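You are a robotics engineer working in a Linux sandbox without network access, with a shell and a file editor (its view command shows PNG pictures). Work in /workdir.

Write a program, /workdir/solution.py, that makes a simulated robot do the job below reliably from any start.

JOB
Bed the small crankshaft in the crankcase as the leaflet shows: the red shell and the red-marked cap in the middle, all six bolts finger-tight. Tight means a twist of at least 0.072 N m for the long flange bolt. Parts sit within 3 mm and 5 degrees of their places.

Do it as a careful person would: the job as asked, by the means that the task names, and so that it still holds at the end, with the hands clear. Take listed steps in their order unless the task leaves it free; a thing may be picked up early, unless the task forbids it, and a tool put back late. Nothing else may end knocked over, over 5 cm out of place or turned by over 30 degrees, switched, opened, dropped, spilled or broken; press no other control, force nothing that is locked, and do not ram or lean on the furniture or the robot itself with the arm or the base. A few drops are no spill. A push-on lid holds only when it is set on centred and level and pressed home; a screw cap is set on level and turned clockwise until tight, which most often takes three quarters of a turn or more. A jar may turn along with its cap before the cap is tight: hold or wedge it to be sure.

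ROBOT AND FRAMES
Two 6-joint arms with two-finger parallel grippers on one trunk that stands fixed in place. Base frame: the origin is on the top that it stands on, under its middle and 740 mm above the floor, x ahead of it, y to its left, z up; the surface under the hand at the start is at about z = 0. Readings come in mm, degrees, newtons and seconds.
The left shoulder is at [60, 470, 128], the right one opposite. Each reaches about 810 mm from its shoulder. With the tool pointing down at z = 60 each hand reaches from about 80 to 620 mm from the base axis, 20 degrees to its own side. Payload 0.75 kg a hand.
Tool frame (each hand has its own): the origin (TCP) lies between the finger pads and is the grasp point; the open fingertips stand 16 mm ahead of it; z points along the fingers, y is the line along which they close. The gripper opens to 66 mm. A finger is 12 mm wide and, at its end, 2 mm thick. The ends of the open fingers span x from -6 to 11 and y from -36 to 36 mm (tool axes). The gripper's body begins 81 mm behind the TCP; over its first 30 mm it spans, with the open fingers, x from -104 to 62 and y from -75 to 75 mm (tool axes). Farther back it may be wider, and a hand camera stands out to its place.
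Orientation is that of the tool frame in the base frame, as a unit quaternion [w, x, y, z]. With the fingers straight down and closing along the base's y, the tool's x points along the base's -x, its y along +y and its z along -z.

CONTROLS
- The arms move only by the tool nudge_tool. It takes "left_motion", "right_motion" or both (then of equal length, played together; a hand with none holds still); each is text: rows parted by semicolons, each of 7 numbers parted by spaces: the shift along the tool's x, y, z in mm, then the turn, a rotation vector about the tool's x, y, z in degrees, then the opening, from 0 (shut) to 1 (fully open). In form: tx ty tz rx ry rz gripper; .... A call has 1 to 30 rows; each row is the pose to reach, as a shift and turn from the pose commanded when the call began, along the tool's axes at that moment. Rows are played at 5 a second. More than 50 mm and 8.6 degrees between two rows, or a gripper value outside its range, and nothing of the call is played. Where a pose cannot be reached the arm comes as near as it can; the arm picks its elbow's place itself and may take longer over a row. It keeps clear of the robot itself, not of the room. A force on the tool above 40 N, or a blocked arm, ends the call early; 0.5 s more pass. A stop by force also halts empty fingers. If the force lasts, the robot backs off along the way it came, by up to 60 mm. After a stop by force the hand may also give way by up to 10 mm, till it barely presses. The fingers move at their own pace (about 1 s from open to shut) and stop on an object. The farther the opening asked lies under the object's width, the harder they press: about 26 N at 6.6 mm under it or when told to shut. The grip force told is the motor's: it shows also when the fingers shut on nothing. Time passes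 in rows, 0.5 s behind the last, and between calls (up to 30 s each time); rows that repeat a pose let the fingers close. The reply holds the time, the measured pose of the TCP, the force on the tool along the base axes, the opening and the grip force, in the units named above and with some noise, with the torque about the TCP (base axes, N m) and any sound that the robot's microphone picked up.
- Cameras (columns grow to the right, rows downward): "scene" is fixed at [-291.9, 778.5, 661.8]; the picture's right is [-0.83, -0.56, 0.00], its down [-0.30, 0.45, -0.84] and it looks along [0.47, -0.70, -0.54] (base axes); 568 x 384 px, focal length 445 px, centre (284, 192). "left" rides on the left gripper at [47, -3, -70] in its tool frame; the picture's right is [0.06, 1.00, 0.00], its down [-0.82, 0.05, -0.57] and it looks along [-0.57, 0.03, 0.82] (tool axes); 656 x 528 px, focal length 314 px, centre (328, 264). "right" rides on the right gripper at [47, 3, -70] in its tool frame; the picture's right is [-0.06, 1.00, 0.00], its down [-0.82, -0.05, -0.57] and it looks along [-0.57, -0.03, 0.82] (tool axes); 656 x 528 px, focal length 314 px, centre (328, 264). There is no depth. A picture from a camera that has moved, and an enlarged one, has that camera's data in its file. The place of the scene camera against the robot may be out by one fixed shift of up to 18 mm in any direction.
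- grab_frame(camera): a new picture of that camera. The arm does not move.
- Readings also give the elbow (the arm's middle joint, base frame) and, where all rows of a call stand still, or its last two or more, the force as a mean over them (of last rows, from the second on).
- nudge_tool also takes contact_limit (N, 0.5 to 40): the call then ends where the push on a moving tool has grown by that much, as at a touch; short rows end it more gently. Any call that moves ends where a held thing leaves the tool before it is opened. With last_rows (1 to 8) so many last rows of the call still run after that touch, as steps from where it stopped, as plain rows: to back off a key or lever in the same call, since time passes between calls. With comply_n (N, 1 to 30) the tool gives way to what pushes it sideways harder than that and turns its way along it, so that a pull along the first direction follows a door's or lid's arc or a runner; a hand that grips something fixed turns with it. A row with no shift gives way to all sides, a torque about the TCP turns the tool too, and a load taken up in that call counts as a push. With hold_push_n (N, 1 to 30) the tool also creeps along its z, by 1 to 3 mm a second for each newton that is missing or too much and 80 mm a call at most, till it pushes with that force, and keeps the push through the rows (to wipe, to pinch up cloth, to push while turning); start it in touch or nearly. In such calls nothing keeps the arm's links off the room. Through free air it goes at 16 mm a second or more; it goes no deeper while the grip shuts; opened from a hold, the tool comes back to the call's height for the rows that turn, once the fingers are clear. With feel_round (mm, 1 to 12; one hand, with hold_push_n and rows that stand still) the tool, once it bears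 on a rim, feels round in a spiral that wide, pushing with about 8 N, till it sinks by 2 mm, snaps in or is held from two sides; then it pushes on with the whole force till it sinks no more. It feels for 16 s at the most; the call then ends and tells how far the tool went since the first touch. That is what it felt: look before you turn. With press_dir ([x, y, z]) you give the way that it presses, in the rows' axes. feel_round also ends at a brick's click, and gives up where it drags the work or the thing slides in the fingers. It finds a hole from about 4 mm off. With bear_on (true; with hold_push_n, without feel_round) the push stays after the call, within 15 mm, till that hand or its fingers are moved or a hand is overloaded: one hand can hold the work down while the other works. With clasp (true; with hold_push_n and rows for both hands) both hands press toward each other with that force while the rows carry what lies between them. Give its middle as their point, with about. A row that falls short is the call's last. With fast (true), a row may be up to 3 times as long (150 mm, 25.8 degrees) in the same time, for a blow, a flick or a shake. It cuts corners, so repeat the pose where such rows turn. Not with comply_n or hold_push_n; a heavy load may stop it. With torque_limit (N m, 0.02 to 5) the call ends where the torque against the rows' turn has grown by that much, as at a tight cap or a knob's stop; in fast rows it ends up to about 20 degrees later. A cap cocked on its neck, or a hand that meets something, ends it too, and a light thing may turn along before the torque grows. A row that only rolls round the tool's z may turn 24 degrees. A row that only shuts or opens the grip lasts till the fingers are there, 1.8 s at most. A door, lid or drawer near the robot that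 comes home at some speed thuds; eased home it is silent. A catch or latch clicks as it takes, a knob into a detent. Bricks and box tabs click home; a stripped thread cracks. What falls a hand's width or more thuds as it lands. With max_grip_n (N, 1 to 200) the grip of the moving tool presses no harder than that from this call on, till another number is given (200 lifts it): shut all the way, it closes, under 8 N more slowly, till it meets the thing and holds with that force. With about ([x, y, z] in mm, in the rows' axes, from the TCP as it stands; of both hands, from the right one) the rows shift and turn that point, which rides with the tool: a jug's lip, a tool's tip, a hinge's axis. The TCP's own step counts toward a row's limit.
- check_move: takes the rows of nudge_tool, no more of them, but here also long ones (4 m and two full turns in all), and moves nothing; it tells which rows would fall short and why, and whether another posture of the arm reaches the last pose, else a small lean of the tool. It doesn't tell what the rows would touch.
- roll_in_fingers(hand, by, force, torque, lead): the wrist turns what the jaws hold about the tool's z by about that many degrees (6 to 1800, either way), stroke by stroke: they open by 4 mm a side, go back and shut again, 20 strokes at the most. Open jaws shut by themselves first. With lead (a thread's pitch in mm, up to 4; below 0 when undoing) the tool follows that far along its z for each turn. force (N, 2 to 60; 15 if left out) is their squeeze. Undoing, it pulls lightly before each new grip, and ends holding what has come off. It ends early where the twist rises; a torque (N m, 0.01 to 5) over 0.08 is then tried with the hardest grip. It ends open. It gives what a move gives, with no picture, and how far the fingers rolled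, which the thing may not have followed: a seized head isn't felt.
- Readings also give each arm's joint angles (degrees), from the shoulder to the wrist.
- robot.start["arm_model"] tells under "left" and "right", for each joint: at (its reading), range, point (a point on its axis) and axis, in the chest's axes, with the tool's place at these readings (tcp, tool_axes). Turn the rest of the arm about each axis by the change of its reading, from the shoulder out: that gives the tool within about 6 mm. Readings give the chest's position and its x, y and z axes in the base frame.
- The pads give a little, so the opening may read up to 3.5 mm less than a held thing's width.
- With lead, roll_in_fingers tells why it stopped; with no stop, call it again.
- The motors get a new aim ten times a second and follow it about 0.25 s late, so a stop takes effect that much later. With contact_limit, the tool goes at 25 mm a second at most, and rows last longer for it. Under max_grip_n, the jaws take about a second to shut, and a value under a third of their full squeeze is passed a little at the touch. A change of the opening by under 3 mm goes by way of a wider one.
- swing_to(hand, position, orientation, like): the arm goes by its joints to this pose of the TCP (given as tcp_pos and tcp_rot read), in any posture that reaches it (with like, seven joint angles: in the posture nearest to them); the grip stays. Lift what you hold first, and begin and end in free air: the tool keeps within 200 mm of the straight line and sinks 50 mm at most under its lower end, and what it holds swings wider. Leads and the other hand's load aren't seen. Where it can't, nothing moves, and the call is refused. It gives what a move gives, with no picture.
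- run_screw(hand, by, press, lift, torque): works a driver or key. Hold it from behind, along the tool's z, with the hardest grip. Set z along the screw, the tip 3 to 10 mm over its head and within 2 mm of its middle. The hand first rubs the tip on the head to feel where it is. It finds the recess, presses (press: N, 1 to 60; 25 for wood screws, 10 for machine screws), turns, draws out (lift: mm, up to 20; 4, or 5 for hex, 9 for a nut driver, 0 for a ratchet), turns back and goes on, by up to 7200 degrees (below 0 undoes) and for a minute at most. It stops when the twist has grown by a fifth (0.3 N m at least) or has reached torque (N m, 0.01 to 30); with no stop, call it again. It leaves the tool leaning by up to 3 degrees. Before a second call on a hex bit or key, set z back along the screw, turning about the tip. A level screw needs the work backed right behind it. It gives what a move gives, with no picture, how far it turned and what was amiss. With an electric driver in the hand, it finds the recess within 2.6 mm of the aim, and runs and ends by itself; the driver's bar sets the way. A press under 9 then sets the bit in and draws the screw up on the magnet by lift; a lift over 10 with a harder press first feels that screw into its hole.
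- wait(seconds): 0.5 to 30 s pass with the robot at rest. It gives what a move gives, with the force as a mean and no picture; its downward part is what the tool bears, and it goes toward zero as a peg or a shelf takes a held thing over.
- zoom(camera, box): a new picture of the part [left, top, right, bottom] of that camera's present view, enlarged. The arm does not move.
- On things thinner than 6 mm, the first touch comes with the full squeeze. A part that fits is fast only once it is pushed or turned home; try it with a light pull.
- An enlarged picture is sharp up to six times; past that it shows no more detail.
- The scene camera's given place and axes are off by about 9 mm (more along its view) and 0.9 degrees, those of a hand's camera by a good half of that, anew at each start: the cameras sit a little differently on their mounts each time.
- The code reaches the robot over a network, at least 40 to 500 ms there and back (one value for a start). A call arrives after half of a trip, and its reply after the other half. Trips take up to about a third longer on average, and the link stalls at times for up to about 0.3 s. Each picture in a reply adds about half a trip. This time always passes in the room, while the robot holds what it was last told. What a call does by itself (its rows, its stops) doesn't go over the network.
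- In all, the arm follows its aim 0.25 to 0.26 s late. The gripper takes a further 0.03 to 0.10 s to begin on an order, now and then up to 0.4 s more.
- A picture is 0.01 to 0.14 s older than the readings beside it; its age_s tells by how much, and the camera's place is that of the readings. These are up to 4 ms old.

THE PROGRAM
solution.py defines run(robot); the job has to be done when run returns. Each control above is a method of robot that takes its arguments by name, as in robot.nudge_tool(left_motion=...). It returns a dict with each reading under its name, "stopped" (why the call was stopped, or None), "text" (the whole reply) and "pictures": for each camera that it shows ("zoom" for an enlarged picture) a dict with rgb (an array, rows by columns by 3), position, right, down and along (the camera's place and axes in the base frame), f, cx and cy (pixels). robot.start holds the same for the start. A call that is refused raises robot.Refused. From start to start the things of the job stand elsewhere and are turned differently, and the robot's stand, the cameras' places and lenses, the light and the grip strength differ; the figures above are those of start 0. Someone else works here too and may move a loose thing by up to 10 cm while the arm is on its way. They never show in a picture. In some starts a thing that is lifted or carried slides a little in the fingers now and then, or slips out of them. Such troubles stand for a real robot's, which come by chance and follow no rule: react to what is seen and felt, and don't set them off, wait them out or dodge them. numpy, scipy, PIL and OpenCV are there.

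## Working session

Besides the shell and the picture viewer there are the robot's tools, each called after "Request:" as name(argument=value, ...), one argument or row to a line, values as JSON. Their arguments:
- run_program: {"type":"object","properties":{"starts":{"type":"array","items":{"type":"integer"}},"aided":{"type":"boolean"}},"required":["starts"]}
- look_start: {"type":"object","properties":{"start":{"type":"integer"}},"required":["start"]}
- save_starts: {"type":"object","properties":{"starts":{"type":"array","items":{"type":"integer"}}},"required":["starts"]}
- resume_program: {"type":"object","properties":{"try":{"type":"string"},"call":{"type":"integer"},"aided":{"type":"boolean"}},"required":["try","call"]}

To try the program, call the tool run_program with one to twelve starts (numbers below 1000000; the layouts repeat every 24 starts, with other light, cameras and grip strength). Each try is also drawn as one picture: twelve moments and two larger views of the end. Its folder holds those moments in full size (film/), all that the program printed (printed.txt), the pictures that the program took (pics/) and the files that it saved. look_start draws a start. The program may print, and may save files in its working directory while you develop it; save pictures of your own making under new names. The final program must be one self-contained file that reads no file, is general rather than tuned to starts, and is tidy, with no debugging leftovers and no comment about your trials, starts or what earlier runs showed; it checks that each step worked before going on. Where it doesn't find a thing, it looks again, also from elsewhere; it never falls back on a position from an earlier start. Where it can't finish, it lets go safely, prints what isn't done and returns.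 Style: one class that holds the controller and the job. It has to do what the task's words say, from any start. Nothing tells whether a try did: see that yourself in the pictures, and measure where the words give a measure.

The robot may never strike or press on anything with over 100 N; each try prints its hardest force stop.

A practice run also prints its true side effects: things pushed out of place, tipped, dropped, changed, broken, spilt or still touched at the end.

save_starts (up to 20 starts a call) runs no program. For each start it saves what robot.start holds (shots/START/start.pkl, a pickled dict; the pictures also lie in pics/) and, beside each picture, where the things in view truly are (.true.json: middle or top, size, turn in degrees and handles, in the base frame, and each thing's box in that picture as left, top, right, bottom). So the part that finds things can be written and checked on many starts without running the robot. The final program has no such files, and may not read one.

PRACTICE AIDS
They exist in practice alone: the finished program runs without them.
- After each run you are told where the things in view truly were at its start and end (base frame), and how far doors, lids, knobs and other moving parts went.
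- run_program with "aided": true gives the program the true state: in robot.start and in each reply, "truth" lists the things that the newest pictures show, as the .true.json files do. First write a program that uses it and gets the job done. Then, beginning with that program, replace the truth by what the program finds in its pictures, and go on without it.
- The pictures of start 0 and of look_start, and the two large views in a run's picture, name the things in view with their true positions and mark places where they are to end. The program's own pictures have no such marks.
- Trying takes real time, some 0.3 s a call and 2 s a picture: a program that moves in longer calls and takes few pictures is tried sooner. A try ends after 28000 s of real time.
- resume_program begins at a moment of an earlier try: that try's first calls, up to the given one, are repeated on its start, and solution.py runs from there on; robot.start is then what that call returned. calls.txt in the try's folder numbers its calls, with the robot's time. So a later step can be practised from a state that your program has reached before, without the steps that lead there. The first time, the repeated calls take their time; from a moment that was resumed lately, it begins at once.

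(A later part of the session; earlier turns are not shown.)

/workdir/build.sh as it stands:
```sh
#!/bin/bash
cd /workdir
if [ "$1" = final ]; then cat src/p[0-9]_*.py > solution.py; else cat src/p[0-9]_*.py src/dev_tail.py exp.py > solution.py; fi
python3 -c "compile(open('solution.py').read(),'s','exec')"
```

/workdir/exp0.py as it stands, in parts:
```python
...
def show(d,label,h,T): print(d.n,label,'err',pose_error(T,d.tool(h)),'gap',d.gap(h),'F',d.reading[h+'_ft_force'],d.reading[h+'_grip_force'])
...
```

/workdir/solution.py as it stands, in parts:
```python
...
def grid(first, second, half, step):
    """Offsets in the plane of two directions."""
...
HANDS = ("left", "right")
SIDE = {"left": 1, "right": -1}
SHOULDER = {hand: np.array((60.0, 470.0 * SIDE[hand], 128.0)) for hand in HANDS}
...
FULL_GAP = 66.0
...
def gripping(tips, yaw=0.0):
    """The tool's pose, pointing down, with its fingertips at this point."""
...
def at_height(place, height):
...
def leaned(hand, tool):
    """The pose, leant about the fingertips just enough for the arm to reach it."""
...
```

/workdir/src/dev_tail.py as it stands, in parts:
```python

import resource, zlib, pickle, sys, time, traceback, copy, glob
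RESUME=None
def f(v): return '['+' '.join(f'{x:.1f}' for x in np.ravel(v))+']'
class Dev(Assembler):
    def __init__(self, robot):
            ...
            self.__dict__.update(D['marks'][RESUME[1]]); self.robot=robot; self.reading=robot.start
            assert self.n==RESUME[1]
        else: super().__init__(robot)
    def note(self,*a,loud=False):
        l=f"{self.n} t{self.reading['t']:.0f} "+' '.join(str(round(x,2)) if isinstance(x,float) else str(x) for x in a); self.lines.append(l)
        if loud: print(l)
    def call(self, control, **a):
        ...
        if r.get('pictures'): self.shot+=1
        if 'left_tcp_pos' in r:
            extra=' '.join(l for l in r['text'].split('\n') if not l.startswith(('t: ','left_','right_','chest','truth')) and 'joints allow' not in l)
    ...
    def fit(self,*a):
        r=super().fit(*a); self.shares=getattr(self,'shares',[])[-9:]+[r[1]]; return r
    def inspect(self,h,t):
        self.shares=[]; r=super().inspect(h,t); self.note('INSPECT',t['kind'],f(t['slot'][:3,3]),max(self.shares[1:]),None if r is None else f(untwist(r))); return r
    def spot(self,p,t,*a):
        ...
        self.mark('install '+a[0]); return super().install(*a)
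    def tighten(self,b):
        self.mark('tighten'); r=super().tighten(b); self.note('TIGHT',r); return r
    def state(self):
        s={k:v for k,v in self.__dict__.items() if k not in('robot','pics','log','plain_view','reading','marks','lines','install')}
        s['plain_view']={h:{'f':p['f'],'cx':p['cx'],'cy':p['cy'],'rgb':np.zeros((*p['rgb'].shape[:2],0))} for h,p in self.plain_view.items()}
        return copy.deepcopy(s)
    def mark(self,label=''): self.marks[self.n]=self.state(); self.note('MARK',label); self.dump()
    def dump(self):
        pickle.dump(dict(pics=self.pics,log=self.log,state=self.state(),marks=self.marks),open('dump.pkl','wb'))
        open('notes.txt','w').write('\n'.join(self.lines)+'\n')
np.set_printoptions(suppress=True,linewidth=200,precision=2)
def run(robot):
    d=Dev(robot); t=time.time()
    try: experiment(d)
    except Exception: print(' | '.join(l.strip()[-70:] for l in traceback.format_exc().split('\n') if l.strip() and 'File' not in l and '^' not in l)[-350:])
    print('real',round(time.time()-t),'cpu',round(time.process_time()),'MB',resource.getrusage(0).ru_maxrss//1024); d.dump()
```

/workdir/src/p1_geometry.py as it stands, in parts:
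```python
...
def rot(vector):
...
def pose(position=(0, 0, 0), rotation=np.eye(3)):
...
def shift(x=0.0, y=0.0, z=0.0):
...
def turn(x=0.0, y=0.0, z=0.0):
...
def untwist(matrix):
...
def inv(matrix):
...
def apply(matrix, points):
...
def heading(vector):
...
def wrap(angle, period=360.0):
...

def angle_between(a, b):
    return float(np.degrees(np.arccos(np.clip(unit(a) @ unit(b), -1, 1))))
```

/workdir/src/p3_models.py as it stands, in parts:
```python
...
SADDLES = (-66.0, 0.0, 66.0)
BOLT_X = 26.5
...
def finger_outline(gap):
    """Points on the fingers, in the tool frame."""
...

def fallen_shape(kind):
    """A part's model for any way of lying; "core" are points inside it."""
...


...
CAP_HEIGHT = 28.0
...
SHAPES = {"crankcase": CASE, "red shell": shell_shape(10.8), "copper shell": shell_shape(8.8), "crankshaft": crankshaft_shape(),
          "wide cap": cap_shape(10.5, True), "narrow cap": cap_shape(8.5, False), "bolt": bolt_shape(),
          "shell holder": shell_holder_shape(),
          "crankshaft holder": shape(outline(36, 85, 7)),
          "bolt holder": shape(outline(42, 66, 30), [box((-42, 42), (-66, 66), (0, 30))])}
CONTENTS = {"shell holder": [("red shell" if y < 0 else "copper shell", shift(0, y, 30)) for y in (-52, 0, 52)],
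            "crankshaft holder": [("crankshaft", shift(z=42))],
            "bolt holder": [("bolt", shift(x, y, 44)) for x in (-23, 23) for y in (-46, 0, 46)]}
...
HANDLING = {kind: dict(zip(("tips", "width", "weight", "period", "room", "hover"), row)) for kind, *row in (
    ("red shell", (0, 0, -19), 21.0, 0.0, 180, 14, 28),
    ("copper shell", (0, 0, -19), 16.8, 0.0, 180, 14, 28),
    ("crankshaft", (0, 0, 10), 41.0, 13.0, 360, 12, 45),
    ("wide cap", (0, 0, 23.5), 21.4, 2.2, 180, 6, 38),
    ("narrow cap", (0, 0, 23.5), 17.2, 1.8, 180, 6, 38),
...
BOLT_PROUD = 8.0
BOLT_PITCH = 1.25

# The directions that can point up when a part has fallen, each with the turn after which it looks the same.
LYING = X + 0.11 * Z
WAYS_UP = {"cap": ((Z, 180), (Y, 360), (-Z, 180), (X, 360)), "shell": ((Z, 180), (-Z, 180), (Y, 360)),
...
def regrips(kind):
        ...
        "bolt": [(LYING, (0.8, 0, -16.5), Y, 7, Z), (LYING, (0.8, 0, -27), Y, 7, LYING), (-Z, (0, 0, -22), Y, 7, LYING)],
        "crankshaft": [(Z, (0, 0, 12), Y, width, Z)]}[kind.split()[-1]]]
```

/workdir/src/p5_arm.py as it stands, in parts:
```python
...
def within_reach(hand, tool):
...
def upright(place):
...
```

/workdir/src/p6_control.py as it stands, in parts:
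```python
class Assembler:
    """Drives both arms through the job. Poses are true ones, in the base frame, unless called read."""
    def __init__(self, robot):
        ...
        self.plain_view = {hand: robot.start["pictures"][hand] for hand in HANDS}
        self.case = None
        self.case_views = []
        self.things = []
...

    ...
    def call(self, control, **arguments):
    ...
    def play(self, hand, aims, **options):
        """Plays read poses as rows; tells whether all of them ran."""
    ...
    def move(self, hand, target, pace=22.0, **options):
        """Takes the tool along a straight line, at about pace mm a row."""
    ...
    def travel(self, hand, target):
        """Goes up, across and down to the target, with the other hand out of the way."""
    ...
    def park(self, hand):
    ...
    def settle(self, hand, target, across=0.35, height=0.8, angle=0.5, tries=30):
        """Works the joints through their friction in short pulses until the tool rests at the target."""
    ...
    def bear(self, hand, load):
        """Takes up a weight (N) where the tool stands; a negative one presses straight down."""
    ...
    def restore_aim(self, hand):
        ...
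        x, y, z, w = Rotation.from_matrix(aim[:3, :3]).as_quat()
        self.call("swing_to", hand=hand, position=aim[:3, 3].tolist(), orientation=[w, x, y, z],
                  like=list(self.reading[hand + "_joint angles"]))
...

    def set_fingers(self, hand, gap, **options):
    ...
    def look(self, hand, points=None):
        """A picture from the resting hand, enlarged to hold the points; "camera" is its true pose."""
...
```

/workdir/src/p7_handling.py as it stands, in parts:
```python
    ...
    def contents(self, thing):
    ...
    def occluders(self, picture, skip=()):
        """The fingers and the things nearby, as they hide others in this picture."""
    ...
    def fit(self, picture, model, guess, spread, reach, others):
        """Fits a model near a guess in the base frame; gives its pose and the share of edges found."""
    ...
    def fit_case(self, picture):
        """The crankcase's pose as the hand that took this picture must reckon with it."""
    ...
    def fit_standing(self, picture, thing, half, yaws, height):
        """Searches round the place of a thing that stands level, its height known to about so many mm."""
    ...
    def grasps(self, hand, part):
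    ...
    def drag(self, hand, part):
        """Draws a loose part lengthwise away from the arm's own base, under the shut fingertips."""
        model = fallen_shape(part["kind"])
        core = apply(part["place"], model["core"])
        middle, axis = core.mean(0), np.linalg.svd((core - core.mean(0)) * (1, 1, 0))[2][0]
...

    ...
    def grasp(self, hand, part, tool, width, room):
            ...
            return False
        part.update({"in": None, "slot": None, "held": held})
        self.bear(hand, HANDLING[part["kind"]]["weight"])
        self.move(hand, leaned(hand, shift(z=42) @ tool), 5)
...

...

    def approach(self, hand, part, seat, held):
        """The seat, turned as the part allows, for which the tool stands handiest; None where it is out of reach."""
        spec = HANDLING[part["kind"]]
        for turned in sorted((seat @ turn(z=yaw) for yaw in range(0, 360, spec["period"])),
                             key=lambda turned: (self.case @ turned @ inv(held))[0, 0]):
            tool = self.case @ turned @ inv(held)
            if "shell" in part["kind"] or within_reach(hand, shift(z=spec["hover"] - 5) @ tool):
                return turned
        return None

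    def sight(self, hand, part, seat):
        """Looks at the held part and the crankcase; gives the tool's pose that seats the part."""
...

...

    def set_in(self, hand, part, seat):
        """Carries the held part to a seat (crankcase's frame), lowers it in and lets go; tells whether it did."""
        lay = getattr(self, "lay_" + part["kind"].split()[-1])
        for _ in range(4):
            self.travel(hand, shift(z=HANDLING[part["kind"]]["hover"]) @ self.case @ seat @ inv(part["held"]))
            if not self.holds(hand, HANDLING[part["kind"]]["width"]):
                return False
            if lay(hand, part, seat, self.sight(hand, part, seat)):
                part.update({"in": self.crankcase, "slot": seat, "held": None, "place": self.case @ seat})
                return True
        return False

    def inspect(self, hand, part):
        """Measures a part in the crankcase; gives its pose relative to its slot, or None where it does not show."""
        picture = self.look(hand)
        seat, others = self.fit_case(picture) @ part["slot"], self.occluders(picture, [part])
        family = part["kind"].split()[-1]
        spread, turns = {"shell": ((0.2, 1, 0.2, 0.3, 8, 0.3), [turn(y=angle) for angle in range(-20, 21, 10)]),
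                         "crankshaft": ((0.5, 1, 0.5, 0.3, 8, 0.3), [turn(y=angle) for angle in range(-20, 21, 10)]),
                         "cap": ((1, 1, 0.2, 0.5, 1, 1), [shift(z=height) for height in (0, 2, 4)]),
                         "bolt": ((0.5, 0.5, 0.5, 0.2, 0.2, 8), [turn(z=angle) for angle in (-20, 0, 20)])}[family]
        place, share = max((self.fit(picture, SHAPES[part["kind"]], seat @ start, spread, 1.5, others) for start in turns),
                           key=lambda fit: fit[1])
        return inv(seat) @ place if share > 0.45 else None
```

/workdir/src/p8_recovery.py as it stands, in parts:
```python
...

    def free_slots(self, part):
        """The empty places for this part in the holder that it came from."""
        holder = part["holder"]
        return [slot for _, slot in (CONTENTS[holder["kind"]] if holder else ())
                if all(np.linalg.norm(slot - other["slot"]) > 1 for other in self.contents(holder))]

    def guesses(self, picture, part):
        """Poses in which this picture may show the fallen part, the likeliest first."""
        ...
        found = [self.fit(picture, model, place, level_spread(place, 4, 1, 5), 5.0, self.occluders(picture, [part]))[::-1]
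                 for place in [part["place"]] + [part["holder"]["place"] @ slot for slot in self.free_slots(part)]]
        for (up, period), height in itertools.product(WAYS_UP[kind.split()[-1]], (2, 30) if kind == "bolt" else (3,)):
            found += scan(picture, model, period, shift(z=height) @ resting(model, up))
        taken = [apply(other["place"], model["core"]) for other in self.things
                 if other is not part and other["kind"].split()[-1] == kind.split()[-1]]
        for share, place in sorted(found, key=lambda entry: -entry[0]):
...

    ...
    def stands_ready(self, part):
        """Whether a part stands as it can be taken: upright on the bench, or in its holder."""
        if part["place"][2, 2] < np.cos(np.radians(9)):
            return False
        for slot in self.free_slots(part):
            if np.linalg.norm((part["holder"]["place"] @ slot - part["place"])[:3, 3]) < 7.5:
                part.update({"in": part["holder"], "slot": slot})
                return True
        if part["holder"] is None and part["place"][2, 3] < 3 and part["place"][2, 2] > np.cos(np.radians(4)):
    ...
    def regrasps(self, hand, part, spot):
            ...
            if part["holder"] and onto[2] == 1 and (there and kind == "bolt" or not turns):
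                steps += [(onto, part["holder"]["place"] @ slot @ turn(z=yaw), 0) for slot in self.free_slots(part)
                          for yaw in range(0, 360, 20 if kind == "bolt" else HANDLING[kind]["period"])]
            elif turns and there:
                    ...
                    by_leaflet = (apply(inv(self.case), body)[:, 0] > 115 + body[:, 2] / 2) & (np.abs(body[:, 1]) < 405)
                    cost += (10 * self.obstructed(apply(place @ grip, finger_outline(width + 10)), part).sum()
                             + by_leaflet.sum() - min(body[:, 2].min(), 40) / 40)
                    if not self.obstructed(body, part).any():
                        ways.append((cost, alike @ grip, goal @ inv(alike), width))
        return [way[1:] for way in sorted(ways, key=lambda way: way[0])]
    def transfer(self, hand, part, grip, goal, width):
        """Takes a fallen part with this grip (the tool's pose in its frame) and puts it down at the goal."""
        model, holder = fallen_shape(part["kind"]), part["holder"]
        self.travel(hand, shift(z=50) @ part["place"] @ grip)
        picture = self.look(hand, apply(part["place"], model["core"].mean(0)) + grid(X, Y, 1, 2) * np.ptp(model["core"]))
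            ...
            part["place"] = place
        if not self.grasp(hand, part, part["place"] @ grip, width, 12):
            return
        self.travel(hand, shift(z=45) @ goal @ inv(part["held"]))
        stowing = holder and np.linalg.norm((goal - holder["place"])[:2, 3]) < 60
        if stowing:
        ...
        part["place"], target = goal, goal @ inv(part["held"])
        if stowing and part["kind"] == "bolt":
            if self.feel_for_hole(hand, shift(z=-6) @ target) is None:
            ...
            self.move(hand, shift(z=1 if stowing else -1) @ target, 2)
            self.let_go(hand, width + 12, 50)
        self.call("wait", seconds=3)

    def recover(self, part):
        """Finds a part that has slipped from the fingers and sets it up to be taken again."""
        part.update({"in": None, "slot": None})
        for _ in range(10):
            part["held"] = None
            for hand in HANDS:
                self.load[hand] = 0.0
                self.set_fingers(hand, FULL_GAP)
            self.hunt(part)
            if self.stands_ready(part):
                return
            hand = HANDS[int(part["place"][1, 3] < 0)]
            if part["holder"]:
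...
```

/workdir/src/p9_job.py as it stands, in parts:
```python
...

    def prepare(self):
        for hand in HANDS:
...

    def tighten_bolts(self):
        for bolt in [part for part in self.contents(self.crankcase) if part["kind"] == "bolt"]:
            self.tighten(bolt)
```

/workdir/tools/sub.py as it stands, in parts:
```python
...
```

View /workdir/view/a.png

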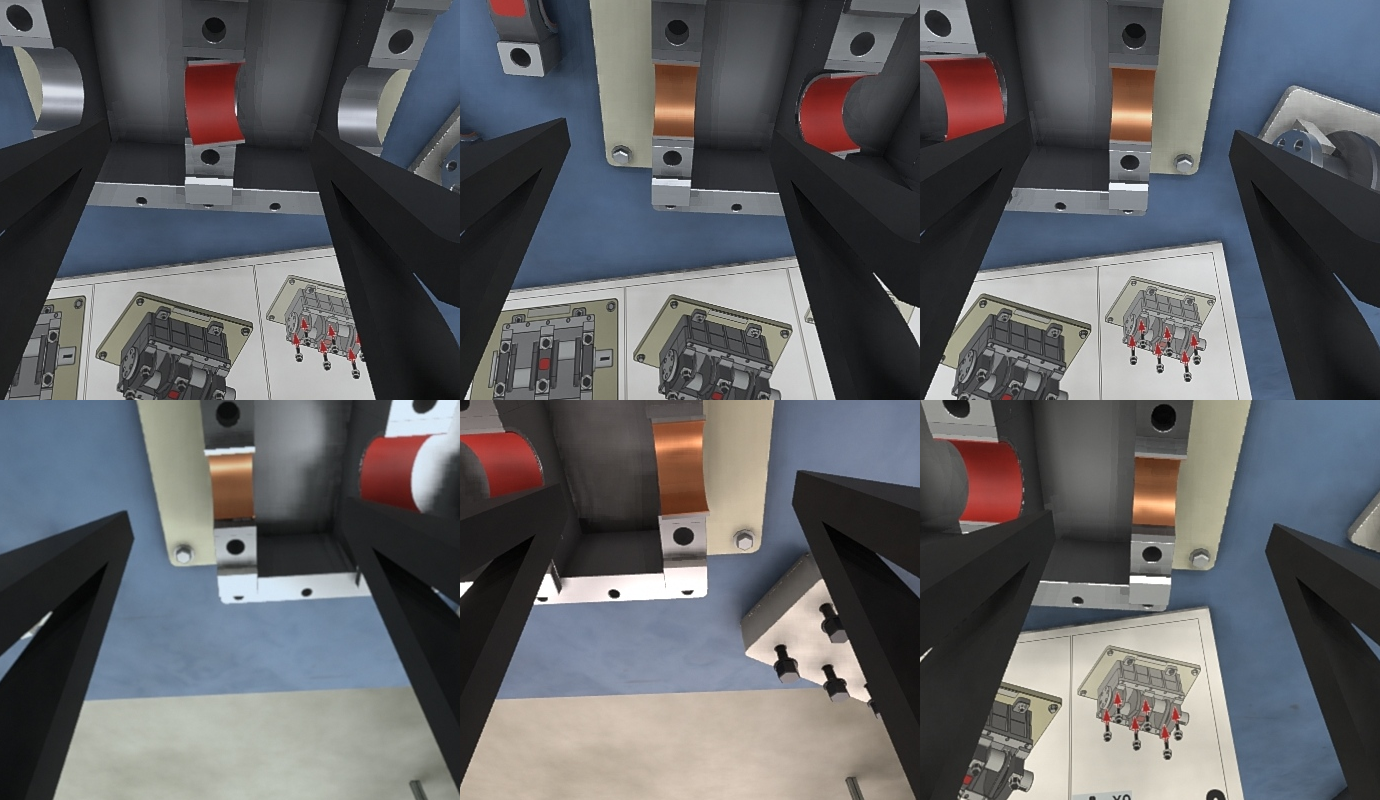

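```bash
cd /workdir && cat > /tmp/a.py <<'E'
import sys; sys.path.insert(0,'/workdir/tools')
from core import *
d=dump('030_start2/')
L={n:(c,a,r) for n,c,a,r in d['log']}
for end in (963,1089,1198,1317,1429,1543):
    row=[]
    for n in range(end-16,end-3):
        c,a,r=L[n]
        if c!='nudge_tool': continue
        h='left' if 'left_motion' in a else 'right'
        last=a[h+'_motion'].split(';')[-1].split()
        row.append(f"{float(last[5]):.0f}:{r[h+'_finger_gap']}/{r[h+'_wrist_torque'][2]}")
    print(h,' '.join(row))
T={'left':[],'right':[]}
for n,(c,a,r) in L.items():
    if c=='nudge_tool' and n>840:
        h='left' if 'left_motion' in a else 'right'
        last=a[h+'_motion'].split(';')[-1].split()
        if float(last[5])>15 and float(last[6])==0 and abs(float(last[0]))<.01: T[h].append((float(last[5]),r[h+'_finger_gap'],r[h+'_wrist_torque'][2],r[h+'_grip_force']))
for h in T:
    t=np.array(T[h]); print(h,len(t),np.percentile(t[:,1],[0,5,50,90,95]),np.percentile(t[:,2],[0,5,25,50,75,90]),np.median(t[:,3]))
E
python3 /tmp/a.py; cat runs/030_start2/printed.txt | tail -20 | cut -c1-200
```

```text
right 20:12.0/0.13 20:12.0/0.11 20:12.0/0.17 20:12.0/0.14 20:12.0/0.15 -135:21.9/-0.09 -45:21.9/-0.09 -1:21.9/0.03 -0:21.9/-0.07 0:12.0/-0.05 20:12.2/0.35 -1:12.2/-0.02 0:24.3/-0.02
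left 20:12.0/0.13 20:12.0/0.12 20:12.0/0.1 20:12.0/0.12 20:12.0/0.1 20:12.0/0.1 20:12.0/0.1 -135:22.0/-0.05 -45:22.0/-0.07 0:11.8/-0.1 20:12.0/0.31 -1:12.0/0.09 0:24.2/-0.08
right 20:12.2/0.08 20:12.2/0.12 20:12.2/0.08 20:12.2/0.13 20:12.2/0.16 20:12.2/0.16 -135:22.1/-0.12 -45:22.1/-0.08 1:22.1/-0.01 0:11.8/-0.1 20:12.1/0.35 -1:12.1/0.03 0:24.4/-0.09
right 20:11.9/0.11 20:11.9/0.09 20:11.9/0.13 20:11.9/0.14 20:11.9/0.15 20:11.9/0.08 -135:21.9/-0.13 -45:21.9/-0.08 0:11.8/-0.02 20:11.8/0.16 20:12.4/0.36 -1:12.4/-0.01 0:25.0/0.02
left 20:11.8/0.14 20:11.8/0.08 20:11.8/0.12 20:11.8/0.16 -135:22.1/-0.05 -45:22.1/-0.05 0:12.2/-0.1 20:12.2/0.08 20:12.2/0.1 20:12.2/0.1 20:12.2/0.28 -1:12.2/-0.01 0:24.2/-0.1
right 20:11.9/0.16 20:11.9/0.14 20:11.9/0.09 20:11.9/0.13 20:11.9/0.12 20:11.9/0.18 20:11.9/0.16 -135:21.8/-0.05 -45:21.8/-0.11 0:12.3/-0.13 20:12.3/0.3 -1:12.5/0.05 0:24.3/0.05
left 95 [11.7 11.8 12.  12.2 12.2] [0.07 0.08 0.1  0.11 0.13 0.14] 23.1
right 185 [11.6  11.8  12.   12.2  12.38] [0.03 0.07 0.09 0.11 0.13 0.15] 22.9
148 t343  held copper shell 0.87 [1.4 0.1 -2.3 0.1 -1.0 0.1]
200 t440  held copper shell 0.83 [1.3 -0.0 -3.5 0.0 -1.5 0.0]
508 t1005  held bolt 0.85 [-0.3 1.5 -3.6 -2.4 -2.1 0.0]
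591 t1151  held bolt 0.87 [0.1 0.0 -1.4 -0.3 -2.5 -0.0]
708 t1363  held bolt 0.82 [-1.0 0.1 -3.9 -0.2 -3.5 0.0]
772 t1478  held bolt 0.79 [-0.2 -0.0 -2.4 -0.6 -2.8 0.0]
real 3058 cpu 71
```

```bash
cd /workdir && cat > /tmp/e.py <<'E'
import sys; sys.path.insert(0,'/workdir/tools')
from sub import sub
s=open('/workdir/src/p7_handling.py').read()
i=s.index('    def set_in(self, hand, part, seat):')
s=s[:i]+'''    def set_in(self, hand, part, seat):
        """Carries the held part to a seat (crankcase's frame), lowers it in and lets go; tells whether it did."""
        spec, lay = HANDLING[part["kind"]], getattr(self, "lay_" + family(part["kind"]))
        for _ in range(3):
            self.travel(hand, shift(z=spec["hover"]) @ self.case @ seat @ inv(part["held"]))
            if not self.holds(hand, spec["width"]):
                return False
            if lay(hand, part, seat, self.sight(hand, part, seat)):
                part.update({"in": self.crankcase, "slot": seat, "held": None, "place": self.case @ seat})
                return True
        return False

    def inspect(self, hand, part):
        """Measures a part in the crankcase; gives its error (mm, degrees) in its slot, or None where it does not show."""
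        rolls = [turn(y=angle) for angle in range(-40, 41, 10)]
        spread, starts = {"shell": ((0.2, 1, 0.2, 0.3, 8, 0.3), rolls),
                          "crankshaft": ((0.5, 1, 0.5, 0.3, 8, 0.3), rolls[2:-2]),
                          "cap": ((1, 1, 0.2, 0.5, 1, 1), [shift(z=height) for height in (0, 2, 4)]),
                          "bolt": ((0.5, 0.5, 0.5, 0.2, 0.2, 8), [shift(z=height) @ turn(z=angle) for angle in (-20, 0, 20)
                                                                 for height in (0, 2, 4, 6, -2)])}[family(part["kind"])]
        for yaw in (None, -30, 5):
            if yaw is not None:
                self.travel(hand, gripping(apply(self.case @ part["slot"], 60 * Z), yaw * SIDE[hand]))
            picture = self.look(hand)
            seat, others = self.fit_case(picture) @ part["slot"], self.occluders(picture, [part])
            fits = [self.fit(picture, SHAPES[part["kind"]], seat @ start, spread, 1.5, others) for start in starts]
            place, share = max(fits, key=lambda fit: fit[1] - 0.02 * np.linalg.norm((fit[0] - seat)[:3, 3]))
            if share > 0.48:
                part["place"] = self.case @ part["slot"] @ inv(seat) @ place
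                return untwist(inv(seat) @ place)
        return None

    def level(self, hand, part, roll):
        """Presses the raised side of a rolled shell or crankshaft down with the shut fingertips."""
        side = -np.sign(roll)
        point = (18.5 * side, 0, -0.3) if "shell" in part["kind"] else (15 * side, -33.5 * side, 12)
        target = gripping(apply(self.case @ part["slot"], point), wrap(heading(self.case[:3, 0]), 180))
        self.set_fingers(hand, 0)
        self.sink(hand, target, 22, 0.6, 0.8, 8)
        self.move(hand, leaned(hand, target), 2)
        self.settle(hand, leaned(hand, target), 1.5, 0.5, 1.0, 8)
        self.let_go(hand, 0, 40)

    def sits(self, hand, part):
        """Whether a part lies right in its slot in the crankcase. Levels one that has rolled; seeks one that is gone."""
        most_roll = {"shell": 7, "crankshaft": 3}.get(family(part["kind"]))
        for tries_left in (3, 2, 1, 0):
            error = self.inspect(hand, part)
            if error is None:
                self.recover(part)
                return False
            if most_roll is None or abs(error[4]) < most_roll or not tries_left:
                return "shell" in part["kind"] or (np.abs(error[:5]) < (2, 2, 1.6, 3, 4)).all()
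            self.level(hand, part, error[4])
'''
open('/workdir/src/p7_handling.py','w').write(s)
sub('src/p7_handling.py','''        part.update({"in": None, "slot": None, "held": held})
''','''        part.update({"in": None, "slot": None, "held": held, "taken at": part["place"]})
''')
sub('src/p3_models.py','''def fallen_shape(kind):''','''def family(kind):
    return kind.split()[-1]


def fallen_shape(kind):''',
'''        "crankshaft": [(Z, (0, 0, 12), Y, width, Z)]}[kind.split()[-1]]]''','''        "crankshaft": [(Z, (0, 0, 12), Y, width, Z)]}[family(kind)]]''',
'''BOLT_PITCH = 1.25
''','''BOLT_PITCH = 1.25
SEATS = {"shell": [shift(y=y) for y in SADDLES], "crankshaft": [np.eye(4)], "cap": [shift(y=y) for y in SADDLES],
         "bolt": [shift(x, y, CAP_HEIGHT + BOLT_PROUD) for x in (-BOLT_X, BOLT_X) for y in SADDLES]}
''')
sub('src/p6_control.py','''        self.case = None
''','''        self.free_twist = {hand: [0.11] for hand in HANDS}
        self.case = None
''')
sub('src/p8_recovery.py','''    def free_slots(self, part):
        """The empty places for this part in the holder that it came from."""
        holder = part["holder"]
        return [slot for _, slot in (CONTENTS[holder["kind"]] if holder else ())
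                if all(np.linalg.norm(slot - other["slot"]) > 1 for other in self.contents(holder))]
''','''    def free_slots(self, part):
        """The empty places for this part, each a holder and a slot in it: its own holder's, then the crankcase's."""
        holder, kin = part["holder"], [other for other in self.things if family(other["kind"]) == family(part["kind"])]
        slots = [(holder, slot) for _, slot in CONTENTS[holder["kind"]]] if holder else []
        return [(holder, slot) for holder, slot in slots + [(self.crankcase, seat) for seat in SEATS[family(part["kind"])]]
                if not any(other["in"] is holder and same_place(slot, other["slot"]) for other in kin)]
''',
'''[part["holder"]["place"] @ slot for slot in self.free_slots(part)]]''','''[holder["place"] @ slot for holder, slot in self.free_slots(part)]]''',
'''WAYS_UP[kind.split()[-1]]''','''WAYS_UP[family(kind)]''',
'''other["kind"].split()[-1] == kind.split()[-1]]''','''family(other["kind"]) == family(kind)]''',
'''        """Whether a part stands as it can be taken: upright on the bench, or in its holder."""''','''        """Whether a part stands as it can be taken: upright on the bench, in its holder or in a seat."""''',
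'''        for slot in self.free_slots(part):
            if np.linalg.norm((part["holder"]["place"] @ slot - part["place"])[:3, 3]) < 7.5:
                part.update({"in": part["holder"], "slot": slot})
''','''        for holder, slot in self.free_slots(part):
            if same_place(holder["place"] @ slot, part["place"]):
                part.update({"in": holder, "slot": slot})
''',
'''                steps += [(onto, part["holder"]["place"] @ slot @ turn(z=yaw), 0) for slot in self.free_slots(part)
                          for yaw in range(0, 360, 20 if kind == "bolt" else HANDLING[kind]["period"])]''',
'''                steps += [(onto, holder["place"] @ slot @ turn(z=yaw), 0) for holder, slot in self.free_slots(part)
                          for yaw in range(0, 360, 20 if kind == "bolt" else HANDLING[kind]["period"])
                          if holder is part["holder"]]''',
'''                    cost += (10 * self.obstructed(apply(place @ grip, finger_outline(width + 10)), part).sum()
                             + by_leaflet.sum() - min(body[:, 2].min(), 40) / 40)
                    if not self.obstructed(body, part).any():
                        ways.append((cost, alike @ grip, goal @ inv(alike), width))''',
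'''                    risk = (10 * self.obstructed(apply(place @ grip, finger_outline(width + 10)), part).sum()
                            + by_leaflet.sum() - min(body[:, 2].min(), 40) / 40)
                    if not self.obstructed(body, part).any():
                        ways.append((cost + risk, alike @ grip, goal @ inv(alike), width))''',
'''        model, holder = fallen_shape(part["kind"]), part["holder"]
        self.travel(hand, shift(z=50)''','''        model = fallen_shape(part["kind"])
        self.travel(hand, shift(z=50)''',
'''        if not self.grasp(hand, part, part["place"] @ grip, width, 12):
            return
        self.travel(hand, shift(z=45) @ goal @ inv(part["held"]))
''','''        if self.grasp(hand, part, part["place"] @ grip, width, 12):
            self.put_down(hand, part, goal)

    def put_down(self, hand, part, goal):
        """Sets the held part down on the bench, in its holder or in a seat, and lets go."""
        holder, width = part["holder"], self.gap(hand)
        self.travel(hand, shift(z=45) @ goal @ inv(part["held"]))
''',
'''        if stowing and part["kind"] == "bolt":''','''        if part["kind"] == "bolt" and goal[2, 2] > 0.9:''',
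'''            self.let_go(hand, width + 12, 50)
        self.call("wait", seconds=3)
''','''            self.let_go(hand, width + 12, 50)
        part["held"] = None
        self.call("wait", seconds=3)

    def empty_hands(self):
        """Puts what is still held back where it was taken, and opens the fingers."""
        for hand in HANDS:
            for part in self.things:
                if part["held"] is not None and self.opening[hand] == 0 and self.gap(hand) > 4:
                    self.put_down(hand, part, part["taken at"])
            if self.opening[hand] < 1:
                self.let_go(hand, self.gap(hand) + 10, 20)
        for part in self.things:
            part["held"] = None
''',
'''            part["held"] = None
            for hand in HANDS:
                self.load[hand] = 0.0
                self.set_fingers(hand, FULL_GAP)
            self.hunt(part)''','''            self.empty_hands()
            self.hunt(part)''')
sub('src/p1_geometry.py','''def angle_between(a, b):''','''def same_place(first, second):
    return np.linalg.norm((first - second)[:3, 3]) < 7.5


def angle_between(a, b):''')
s=open('/workdir/src/p9_job.py').read()
i=s.index('    def prepare(self):')
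s='''
    # ------------------------------------------------------------ tightening

    def resists(self, hand, gap):
        """Whether the bolt in the fingers twists back harder than it did running freely, or prises them apart."""
        limit = np.median(self.free_twist[hand]) + 0.13
        if self.gap(hand) > gap + 0.7:
            return True
        return (abs(self.reading[hand + "_wrist_torque"][2]) > limit
                and abs(self.call("wait", seconds=0.5)[hand + "_wrist_torque"][2]) > limit - 0.02)

    def run_in(self, hand, bolt):
        """Turns a bolt in by half turns of the wrist, the last ones in small steps; tells whether it came to resist."""
        tips, proud = HANDLING["bolt"]["tips"], bolt["slot"][2, 3] - CAP_HEIGHT
        self.set_fingers(hand, FULL_GAP)
        self.travel(hand, shift(z=20) @ pose(bolt["place"][:3, 3]) @ gripping(tips))
        picture = self.look(hand, apply(bolt["place"], grid(X, Y, 30, 60)))
        head = self.fit_standing(picture, bolt, 2, range(-30, 30, 10), 0.1)[0]
        first = 90 - 15 * SIDE[hand]
        grip = pose(head[:3, 3], rot(Z * (first + wrap(heading(head[:3, 0]) - first, 60)))) @ gripping(tips)
        self.set_fingers(hand, 22)
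        self.move(hand, shift(z=14) @ grip)
        self.move(hand, grip, 4)
        sunk, tight = 0.0, False
        while sunk < proud + 2.5 and not tight:
            self.settle(hand, shift(z=-min(sunk, proud)) @ grip, 1.0 if sunk else 0.5, 0.8, (0.5, 0.5, 2), 3 if sunk else 12)
            self.set_fingers(hand, 0)
            step, gap = 180 if sunk < proud - 1.4 else 20, self.gap(hand)
            for _ in range(180 // step):
                self.play(hand, [self.aim[hand] @ turn(z=step * share) for share in (0.5, 1)])
                sunk += step / 360 * BOLT_PITCH
                tight = self.resists(hand, gap)
                if tight:
                    break
                self.free_twist[hand].append(abs(self.reading[hand + "_wrist_torque"][2]))
            else:
                self.opening[hand] = 22 / FULL_GAP
                self.play(hand, [self.aim[hand] @ turn(z=angle) for angle in (0, -90, -180)])
        self.let_go(hand, 24, 22)
        bolt["slot"] = shift(z=-min(sunk, proud)) @ bolt["slot"]
        return tight

    def tighten(self, bolt):
        """Tells whether the bolt was brought to resist with its flange down on the cap."""
        hand = min(HANDS, key=lambda hand: np.linalg.norm(bolt["place"][:3, 3] - SHOULDER[hand]))
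        for _ in range(5):
            tight = self.run_in(hand, bolt)
            error = self.inspect(hand, bolt)
            if error is not None:
                bolt["slot"] = at_height(bolt["slot"], max(bolt["slot"][2, 3] + error[2], CAP_HEIGHT))
            bolt["place"] = self.case @ bolt["slot"]
            if tight and bolt["slot"][2, 3] < CAP_HEIGHT + 1.3:
                return True
        return False

    # ------------------------------------------------------------ the job

    def install(self, kind, seat, relay=None):
        """Brings a part of this kind to its seat, by way of the relay seat where it takes both arms."""
        loose = [part for part in self.things if part["kind"] == kind and part["in"] is not self.crankcase]
        part = min(loose, key=lambda part: min(np.linalg.norm(part["place"][:3, 3] - SHOULDER[hand]) for hand in HANDS))
        nominal = inv(gripping(HANDLING[kind]["tips"]))
        for attempt in range(14):
            hands = sorted(HANDS, key=lambda hand: np.linalg.norm(part["place"][:3, 3] - SHOULDER[hand]))
            ways = [(hand, goal) for goal in (seat, relay) for hand in hands if goal is not None
                    and self.grasps(hand, part) and self.approach(hand, part, goal, nominal) is not None]
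            if not ways:
                raise RuntimeError(f"the {kind} lies out of reach")
            hand, goal = ways[0]
            if self.take(hand, part):
                self.set_in(hand, part, goal)
            if part["held"] is not None or (attempt % 5 == 4 and part["in"] is not self.crankcase):
                self.recover(part)
            if part["in"] is self.crankcase and self.sits(hand, part) and same_place(part["slot"], seat):
                return
        raise RuntimeError(f"the {kind} could not be set in")

'''+s[i:]
i=s.index('    def tighten_bolts(self):')
s=s[:i]+'''    def tighten_bolts(self):
        loose = [bolt for bolt in self.contents(self.crankcase) if bolt["kind"] == "bolt" and not self.tighten(bolt)]
        if loose:
            raise RuntimeError(f"{len(loose)} of the bolts would not come tight")

    def work(self):
        """Does the steps in the leaflet's order; after one that fails, lets go and says what is left."""
        steps = {"finding the parts": self.prepare, "laying the shells": self.fit_shells,
                 "laying the crankshaft": self.fit_crankshaft, "setting the caps on": self.fit_caps,
                 "putting the bolts in": self.fit_bolts, "tightening the bolts": self.tighten_bolts}
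        try:
            for name in list(steps):
                steps[name]()
                del steps[name]
            print("Done: the crankshaft is bedded and all six bolts are finger-tight.")
        except (RuntimeError, self.robot.Refused) as trouble:
            print(f"Stopped: {trouble}. Not done: {', '.join(steps)}.")
        try:
            self.empty_hands()
            for hand in HANDS:
                self.park(hand)
        except self.robot.Refused as trouble:
            print(f"Not done: taking the hands clear ({trouble}).")


def run(robot):
    Assembler(robot).work()
'''
open('/workdir/src/p9_job.py','w').write(s)
sub('src/p7_handling.py','''        spec, lay = HANDLING[part["kind"]], getattr(self, "lay_" + family(part["kind"]))
        for _ in range(3):
''','''        spec, lay = HANDLING[part["kind"]], getattr(self, "lay_" + family(part["kind"]))
        seat = self.approach(hand, part, seat, part["held"])
        for _ in range(0 if seat is None else 3):
''')
E
python3 /tmp/e.py && ./build.sh final && python3 -m pyflakes solution.py 2>&1 | head; awk 'length>125' solution.py | wc -l
```

```text
python3.13: No module named pyflakes
2
```

```bash
cd /workdir && cat > /tmp/e.py <<'E'
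import sys; sys.path.insert(0,'/workdir/tools')
from sub import sub
s=open('/workdir/src/p7_handling.py').read()
i=s.index('    def approach(self'); j=s.index('    def sight(self')
s=s[:i]+'''    def approach(self, hand, part, seat, held):
        """Whether the tool reaches a seat, and the seat turned, as the part allows, so that the tool stands handiest."""
        spec = HANDLING[part["kind"]]
        options = [(turned, shift(z=spec["hover"] - 5) @ self.case @ turned @ inv(held))
                   for turned in (seat @ turn(z=yaw) for yaw in range(0, 360, spec["period"]))]
        turned, tool = min(options, key=lambda option: option[1][0, 0] - 0.5 * within_reach(hand, option[1]))
        return "shell" in part["kind"] or within_reach(hand, tool), turned

'''+s[j:]
open('/workdir/src/p7_handling.py','w').write(s)
sub('src/p7_handling.py','''        seat = self.approach(hand, part, seat, part["held"])
        for _ in range(0 if seat is None else 3):''','''        seat = self.approach(hand, part, seat, part["held"])[1]
        for _ in range(3):''')
sub('src/p9_job.py','self.approach(hand, part, goal, nominal) is not None]','self.approach(hand, part, goal, nominal)[0]]')
sub('src/dev_tail.py',"None if r is None else f(untwist(r))); return r","None if r is None else f(r),loud=r is None); return r",
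"max(self.shares[1:])","max(self.shares[1:]+[0])",
"self.shares=getattr(self,'shares',[])[-9:]+[r[1]]","self.shares=getattr(self,'shares',[])[-40:]+[r[1]]",
'''            assert self.n==RESUME[1]
''','''            assert self.n==RESUME[1]
            self.__dict__.setdefault('free_twist',{h:[.11] for h in HANDS})
            for t in self.things:
                t.setdefault('holder',next((o for o in self.things if o['kind']==family(t['kind'])+' holder' and o is not t),None))
''',
'''    def tighten(self,b):
        self.mark('tighten'); r=super().tighten(b); self.note('TIGHT',r); return r
''','''    def tighten(self,b):
        self.mark('tighten'); r=super().tighten(b); self.note('TIGHT',r,loud=not r); return r
    def run_in(self,h,b):
        z=b['slot'][2,3]; r=super().run_in(h,b); self.note(' run in',r,round((z-b['slot'][2,3])*288),'free',float(np.median(self.free_twist[h])),'max',max(self.free_twist[h])); return r
    def resists(self,h,g):
        t=self.reading[h+'_wrist_torque'][2]; r=super().resists(h,g)
        if r or t>.22: self.note('  resists',r,t,self.reading[h+'_wrist_torque'][2],g,self.gap(h))
        return r
    def level(self,h,t,r):
        self.note('LEVEL',t['kind'],float(r),loud=True); return super().level(h,t,r)
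    def guesses(self,p,t):
        r=list(super().guesses(p,t)); self.note(' guesses',[(P[:3,3].round().astype(int).tolist(),f(P[2,:3])) for P in r[:3]]); return r
    def examine(self,h,t,P,e):
        r=super().examine(h,t,P,e); self.note(' examined',r[0],f(r[1][:3,3]),'up',f(r[1][2,:3])); return r
    def hunt(self,t):
        self.mark('hunt'); super().hunt(t); self.note('FOUND',t['kind'],f(t['place'][:3,3]),'up',f(t['place'][2,:3]),loud=True)
    def regrasps(self,h,t,s):
        r=super().regrasps(h,t,s); self.note(' regrasps',len(r),'spot',f(s)); return r
    def transfer(self,h,t,g,goal,w):
        self.note('TRANSFER',h,'lean',round(angle_between((t['place']@g)[:3,2],-Z)),'to',f(goal[:3,3]),'up',f(goal[2,:3])); return super().transfer(h,t,g,goal,w)
    def grasp(self,h,t,*a):
        r=super().grasp(h,t,*a); self.note(' grasp',r,self.gap(h)); return r
    def drag(self,h,t):
        r=super().drag(h,t); self.note('DRAG',r,loud=True); return r
    def feel_for_hole(self,h,T):
        r=super().feel_for_hole(h,T); e=None if r is None else (r-T)[:3,3]; self.note(' hole',None if r is None else f(e),loud=r is None or abs(e).max()>0); return r
''',
'''np.set_printoptions(''','''def start_number(d):
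    import os,re
    m=re.search(r'start(\\d+)',os.getcwd())
    if m: return int(m.group(1))
    K=json.load(open('/workdir/tools/starts.json')); v=np.r_[d.robot.start['left_tcp_pos'],d.robot.start['right_tcp_pos'],d.robot.start['pictures']['scene']['position']]
    return int(min(K,key=lambda k:np.abs(np.array(K[k])-v).sum()))
np.set_printoptions(''','import resource,','import json, resource,')
import pickle,json,numpy as np
K={}
for s in range(64):
    st=pickle.load(open(f'/workdir/shots/{s}/start.pkl','rb')); K[s]=np.r_[st['left_tcp_pos'],st['right_tcp_pos'],st['pictures']['scene']['position']].tolist()
json.dump(K,open('/workdir/tools/starts.json','w'))
E
python3 /tmp/e.py
cat > exp.py <<'E'
def scatter(d,kind,tilt,height,away=0):
    part=next(t for t in d.things if t['kind']==kind and t['in'] is not d.crankcase)
    h=HANDS[int(part['place'][1,3]<0)]
    assert any(d.take(h,part) for _ in range(4))
    p=part['taken at'][:3,3]*(1,1,0); probe={'kind':'wide cap'}
    if away:
        p=next(q for q in (p+r*(rot(Z*a*SIDE[h])@X) for r in (60,80,100,130) for a in (0,40,-40,80,-80,120)) if all(d.is_free(probe,pose(q,rot(Z*b))) for b in (0,90)) and np.linalg.norm((q-SHOULDER[h])[:2])>200)
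    T=pose(p+height*Z,upright(d.tool(h))[:3,:3])@turn(z=180)@tilt@gripping((0,0,0))
    d.travel(h,shift(z=80)@T); d.move(h,T,8); d.bear(h,0); d.set_fingers(h,66); d.move(h,shift(z=90)@T); d.opening[h]=0; d.set_fingers(h,0)
    part['place']=pose(p+(15,20,60)); d.mark('scattered'); d.recover(part); d.mark('recovered'); return part
def experiment(d):
    s=start_number(d); print('start',s)
    d.prepare(); d.mark('prepared')
    if s in(1,2,5):
        k={1:'narrow cap',2:'wide cap',5:'narrow cap'}[s]
        scatter(d,k,{1:turn(x=55),2:turn(x=-50),5:turn(x=50,y=35)}[s],{1:35,2:40,5:110}[s],s==5)
    elif s in(6,13): scatter(d,'bolt',turn(x=25) if s==6 else turn(y=-30),50,1)
    elif s in(15,17): scatter(d,'copper shell',turn(y=10) if s==15 else turn(x=55),15 if s==15 else 30,1)
    elif s in(3,42):
        d.fit_caps()
        if s==3: d.fit_bolts()
    elif s==16:
        d.fit_shells(); d.fit_crankshaft()
        c=next(t for t in d.things if t['kind']=='crankshaft'); h='left'
        T=gripping(apply(d.case,(15,-33.5,9)),wrap(heading(d.case[:3,0]),180))
        d.travel(h,shift(z=40)@T); d.set_fingers(h,0); d.move(h,T,3); d.bear(h,-5); d.let_go(h,0,45); print('sits',d.sits(h,c))
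E
./build.sh
```

```text
(no output)
```

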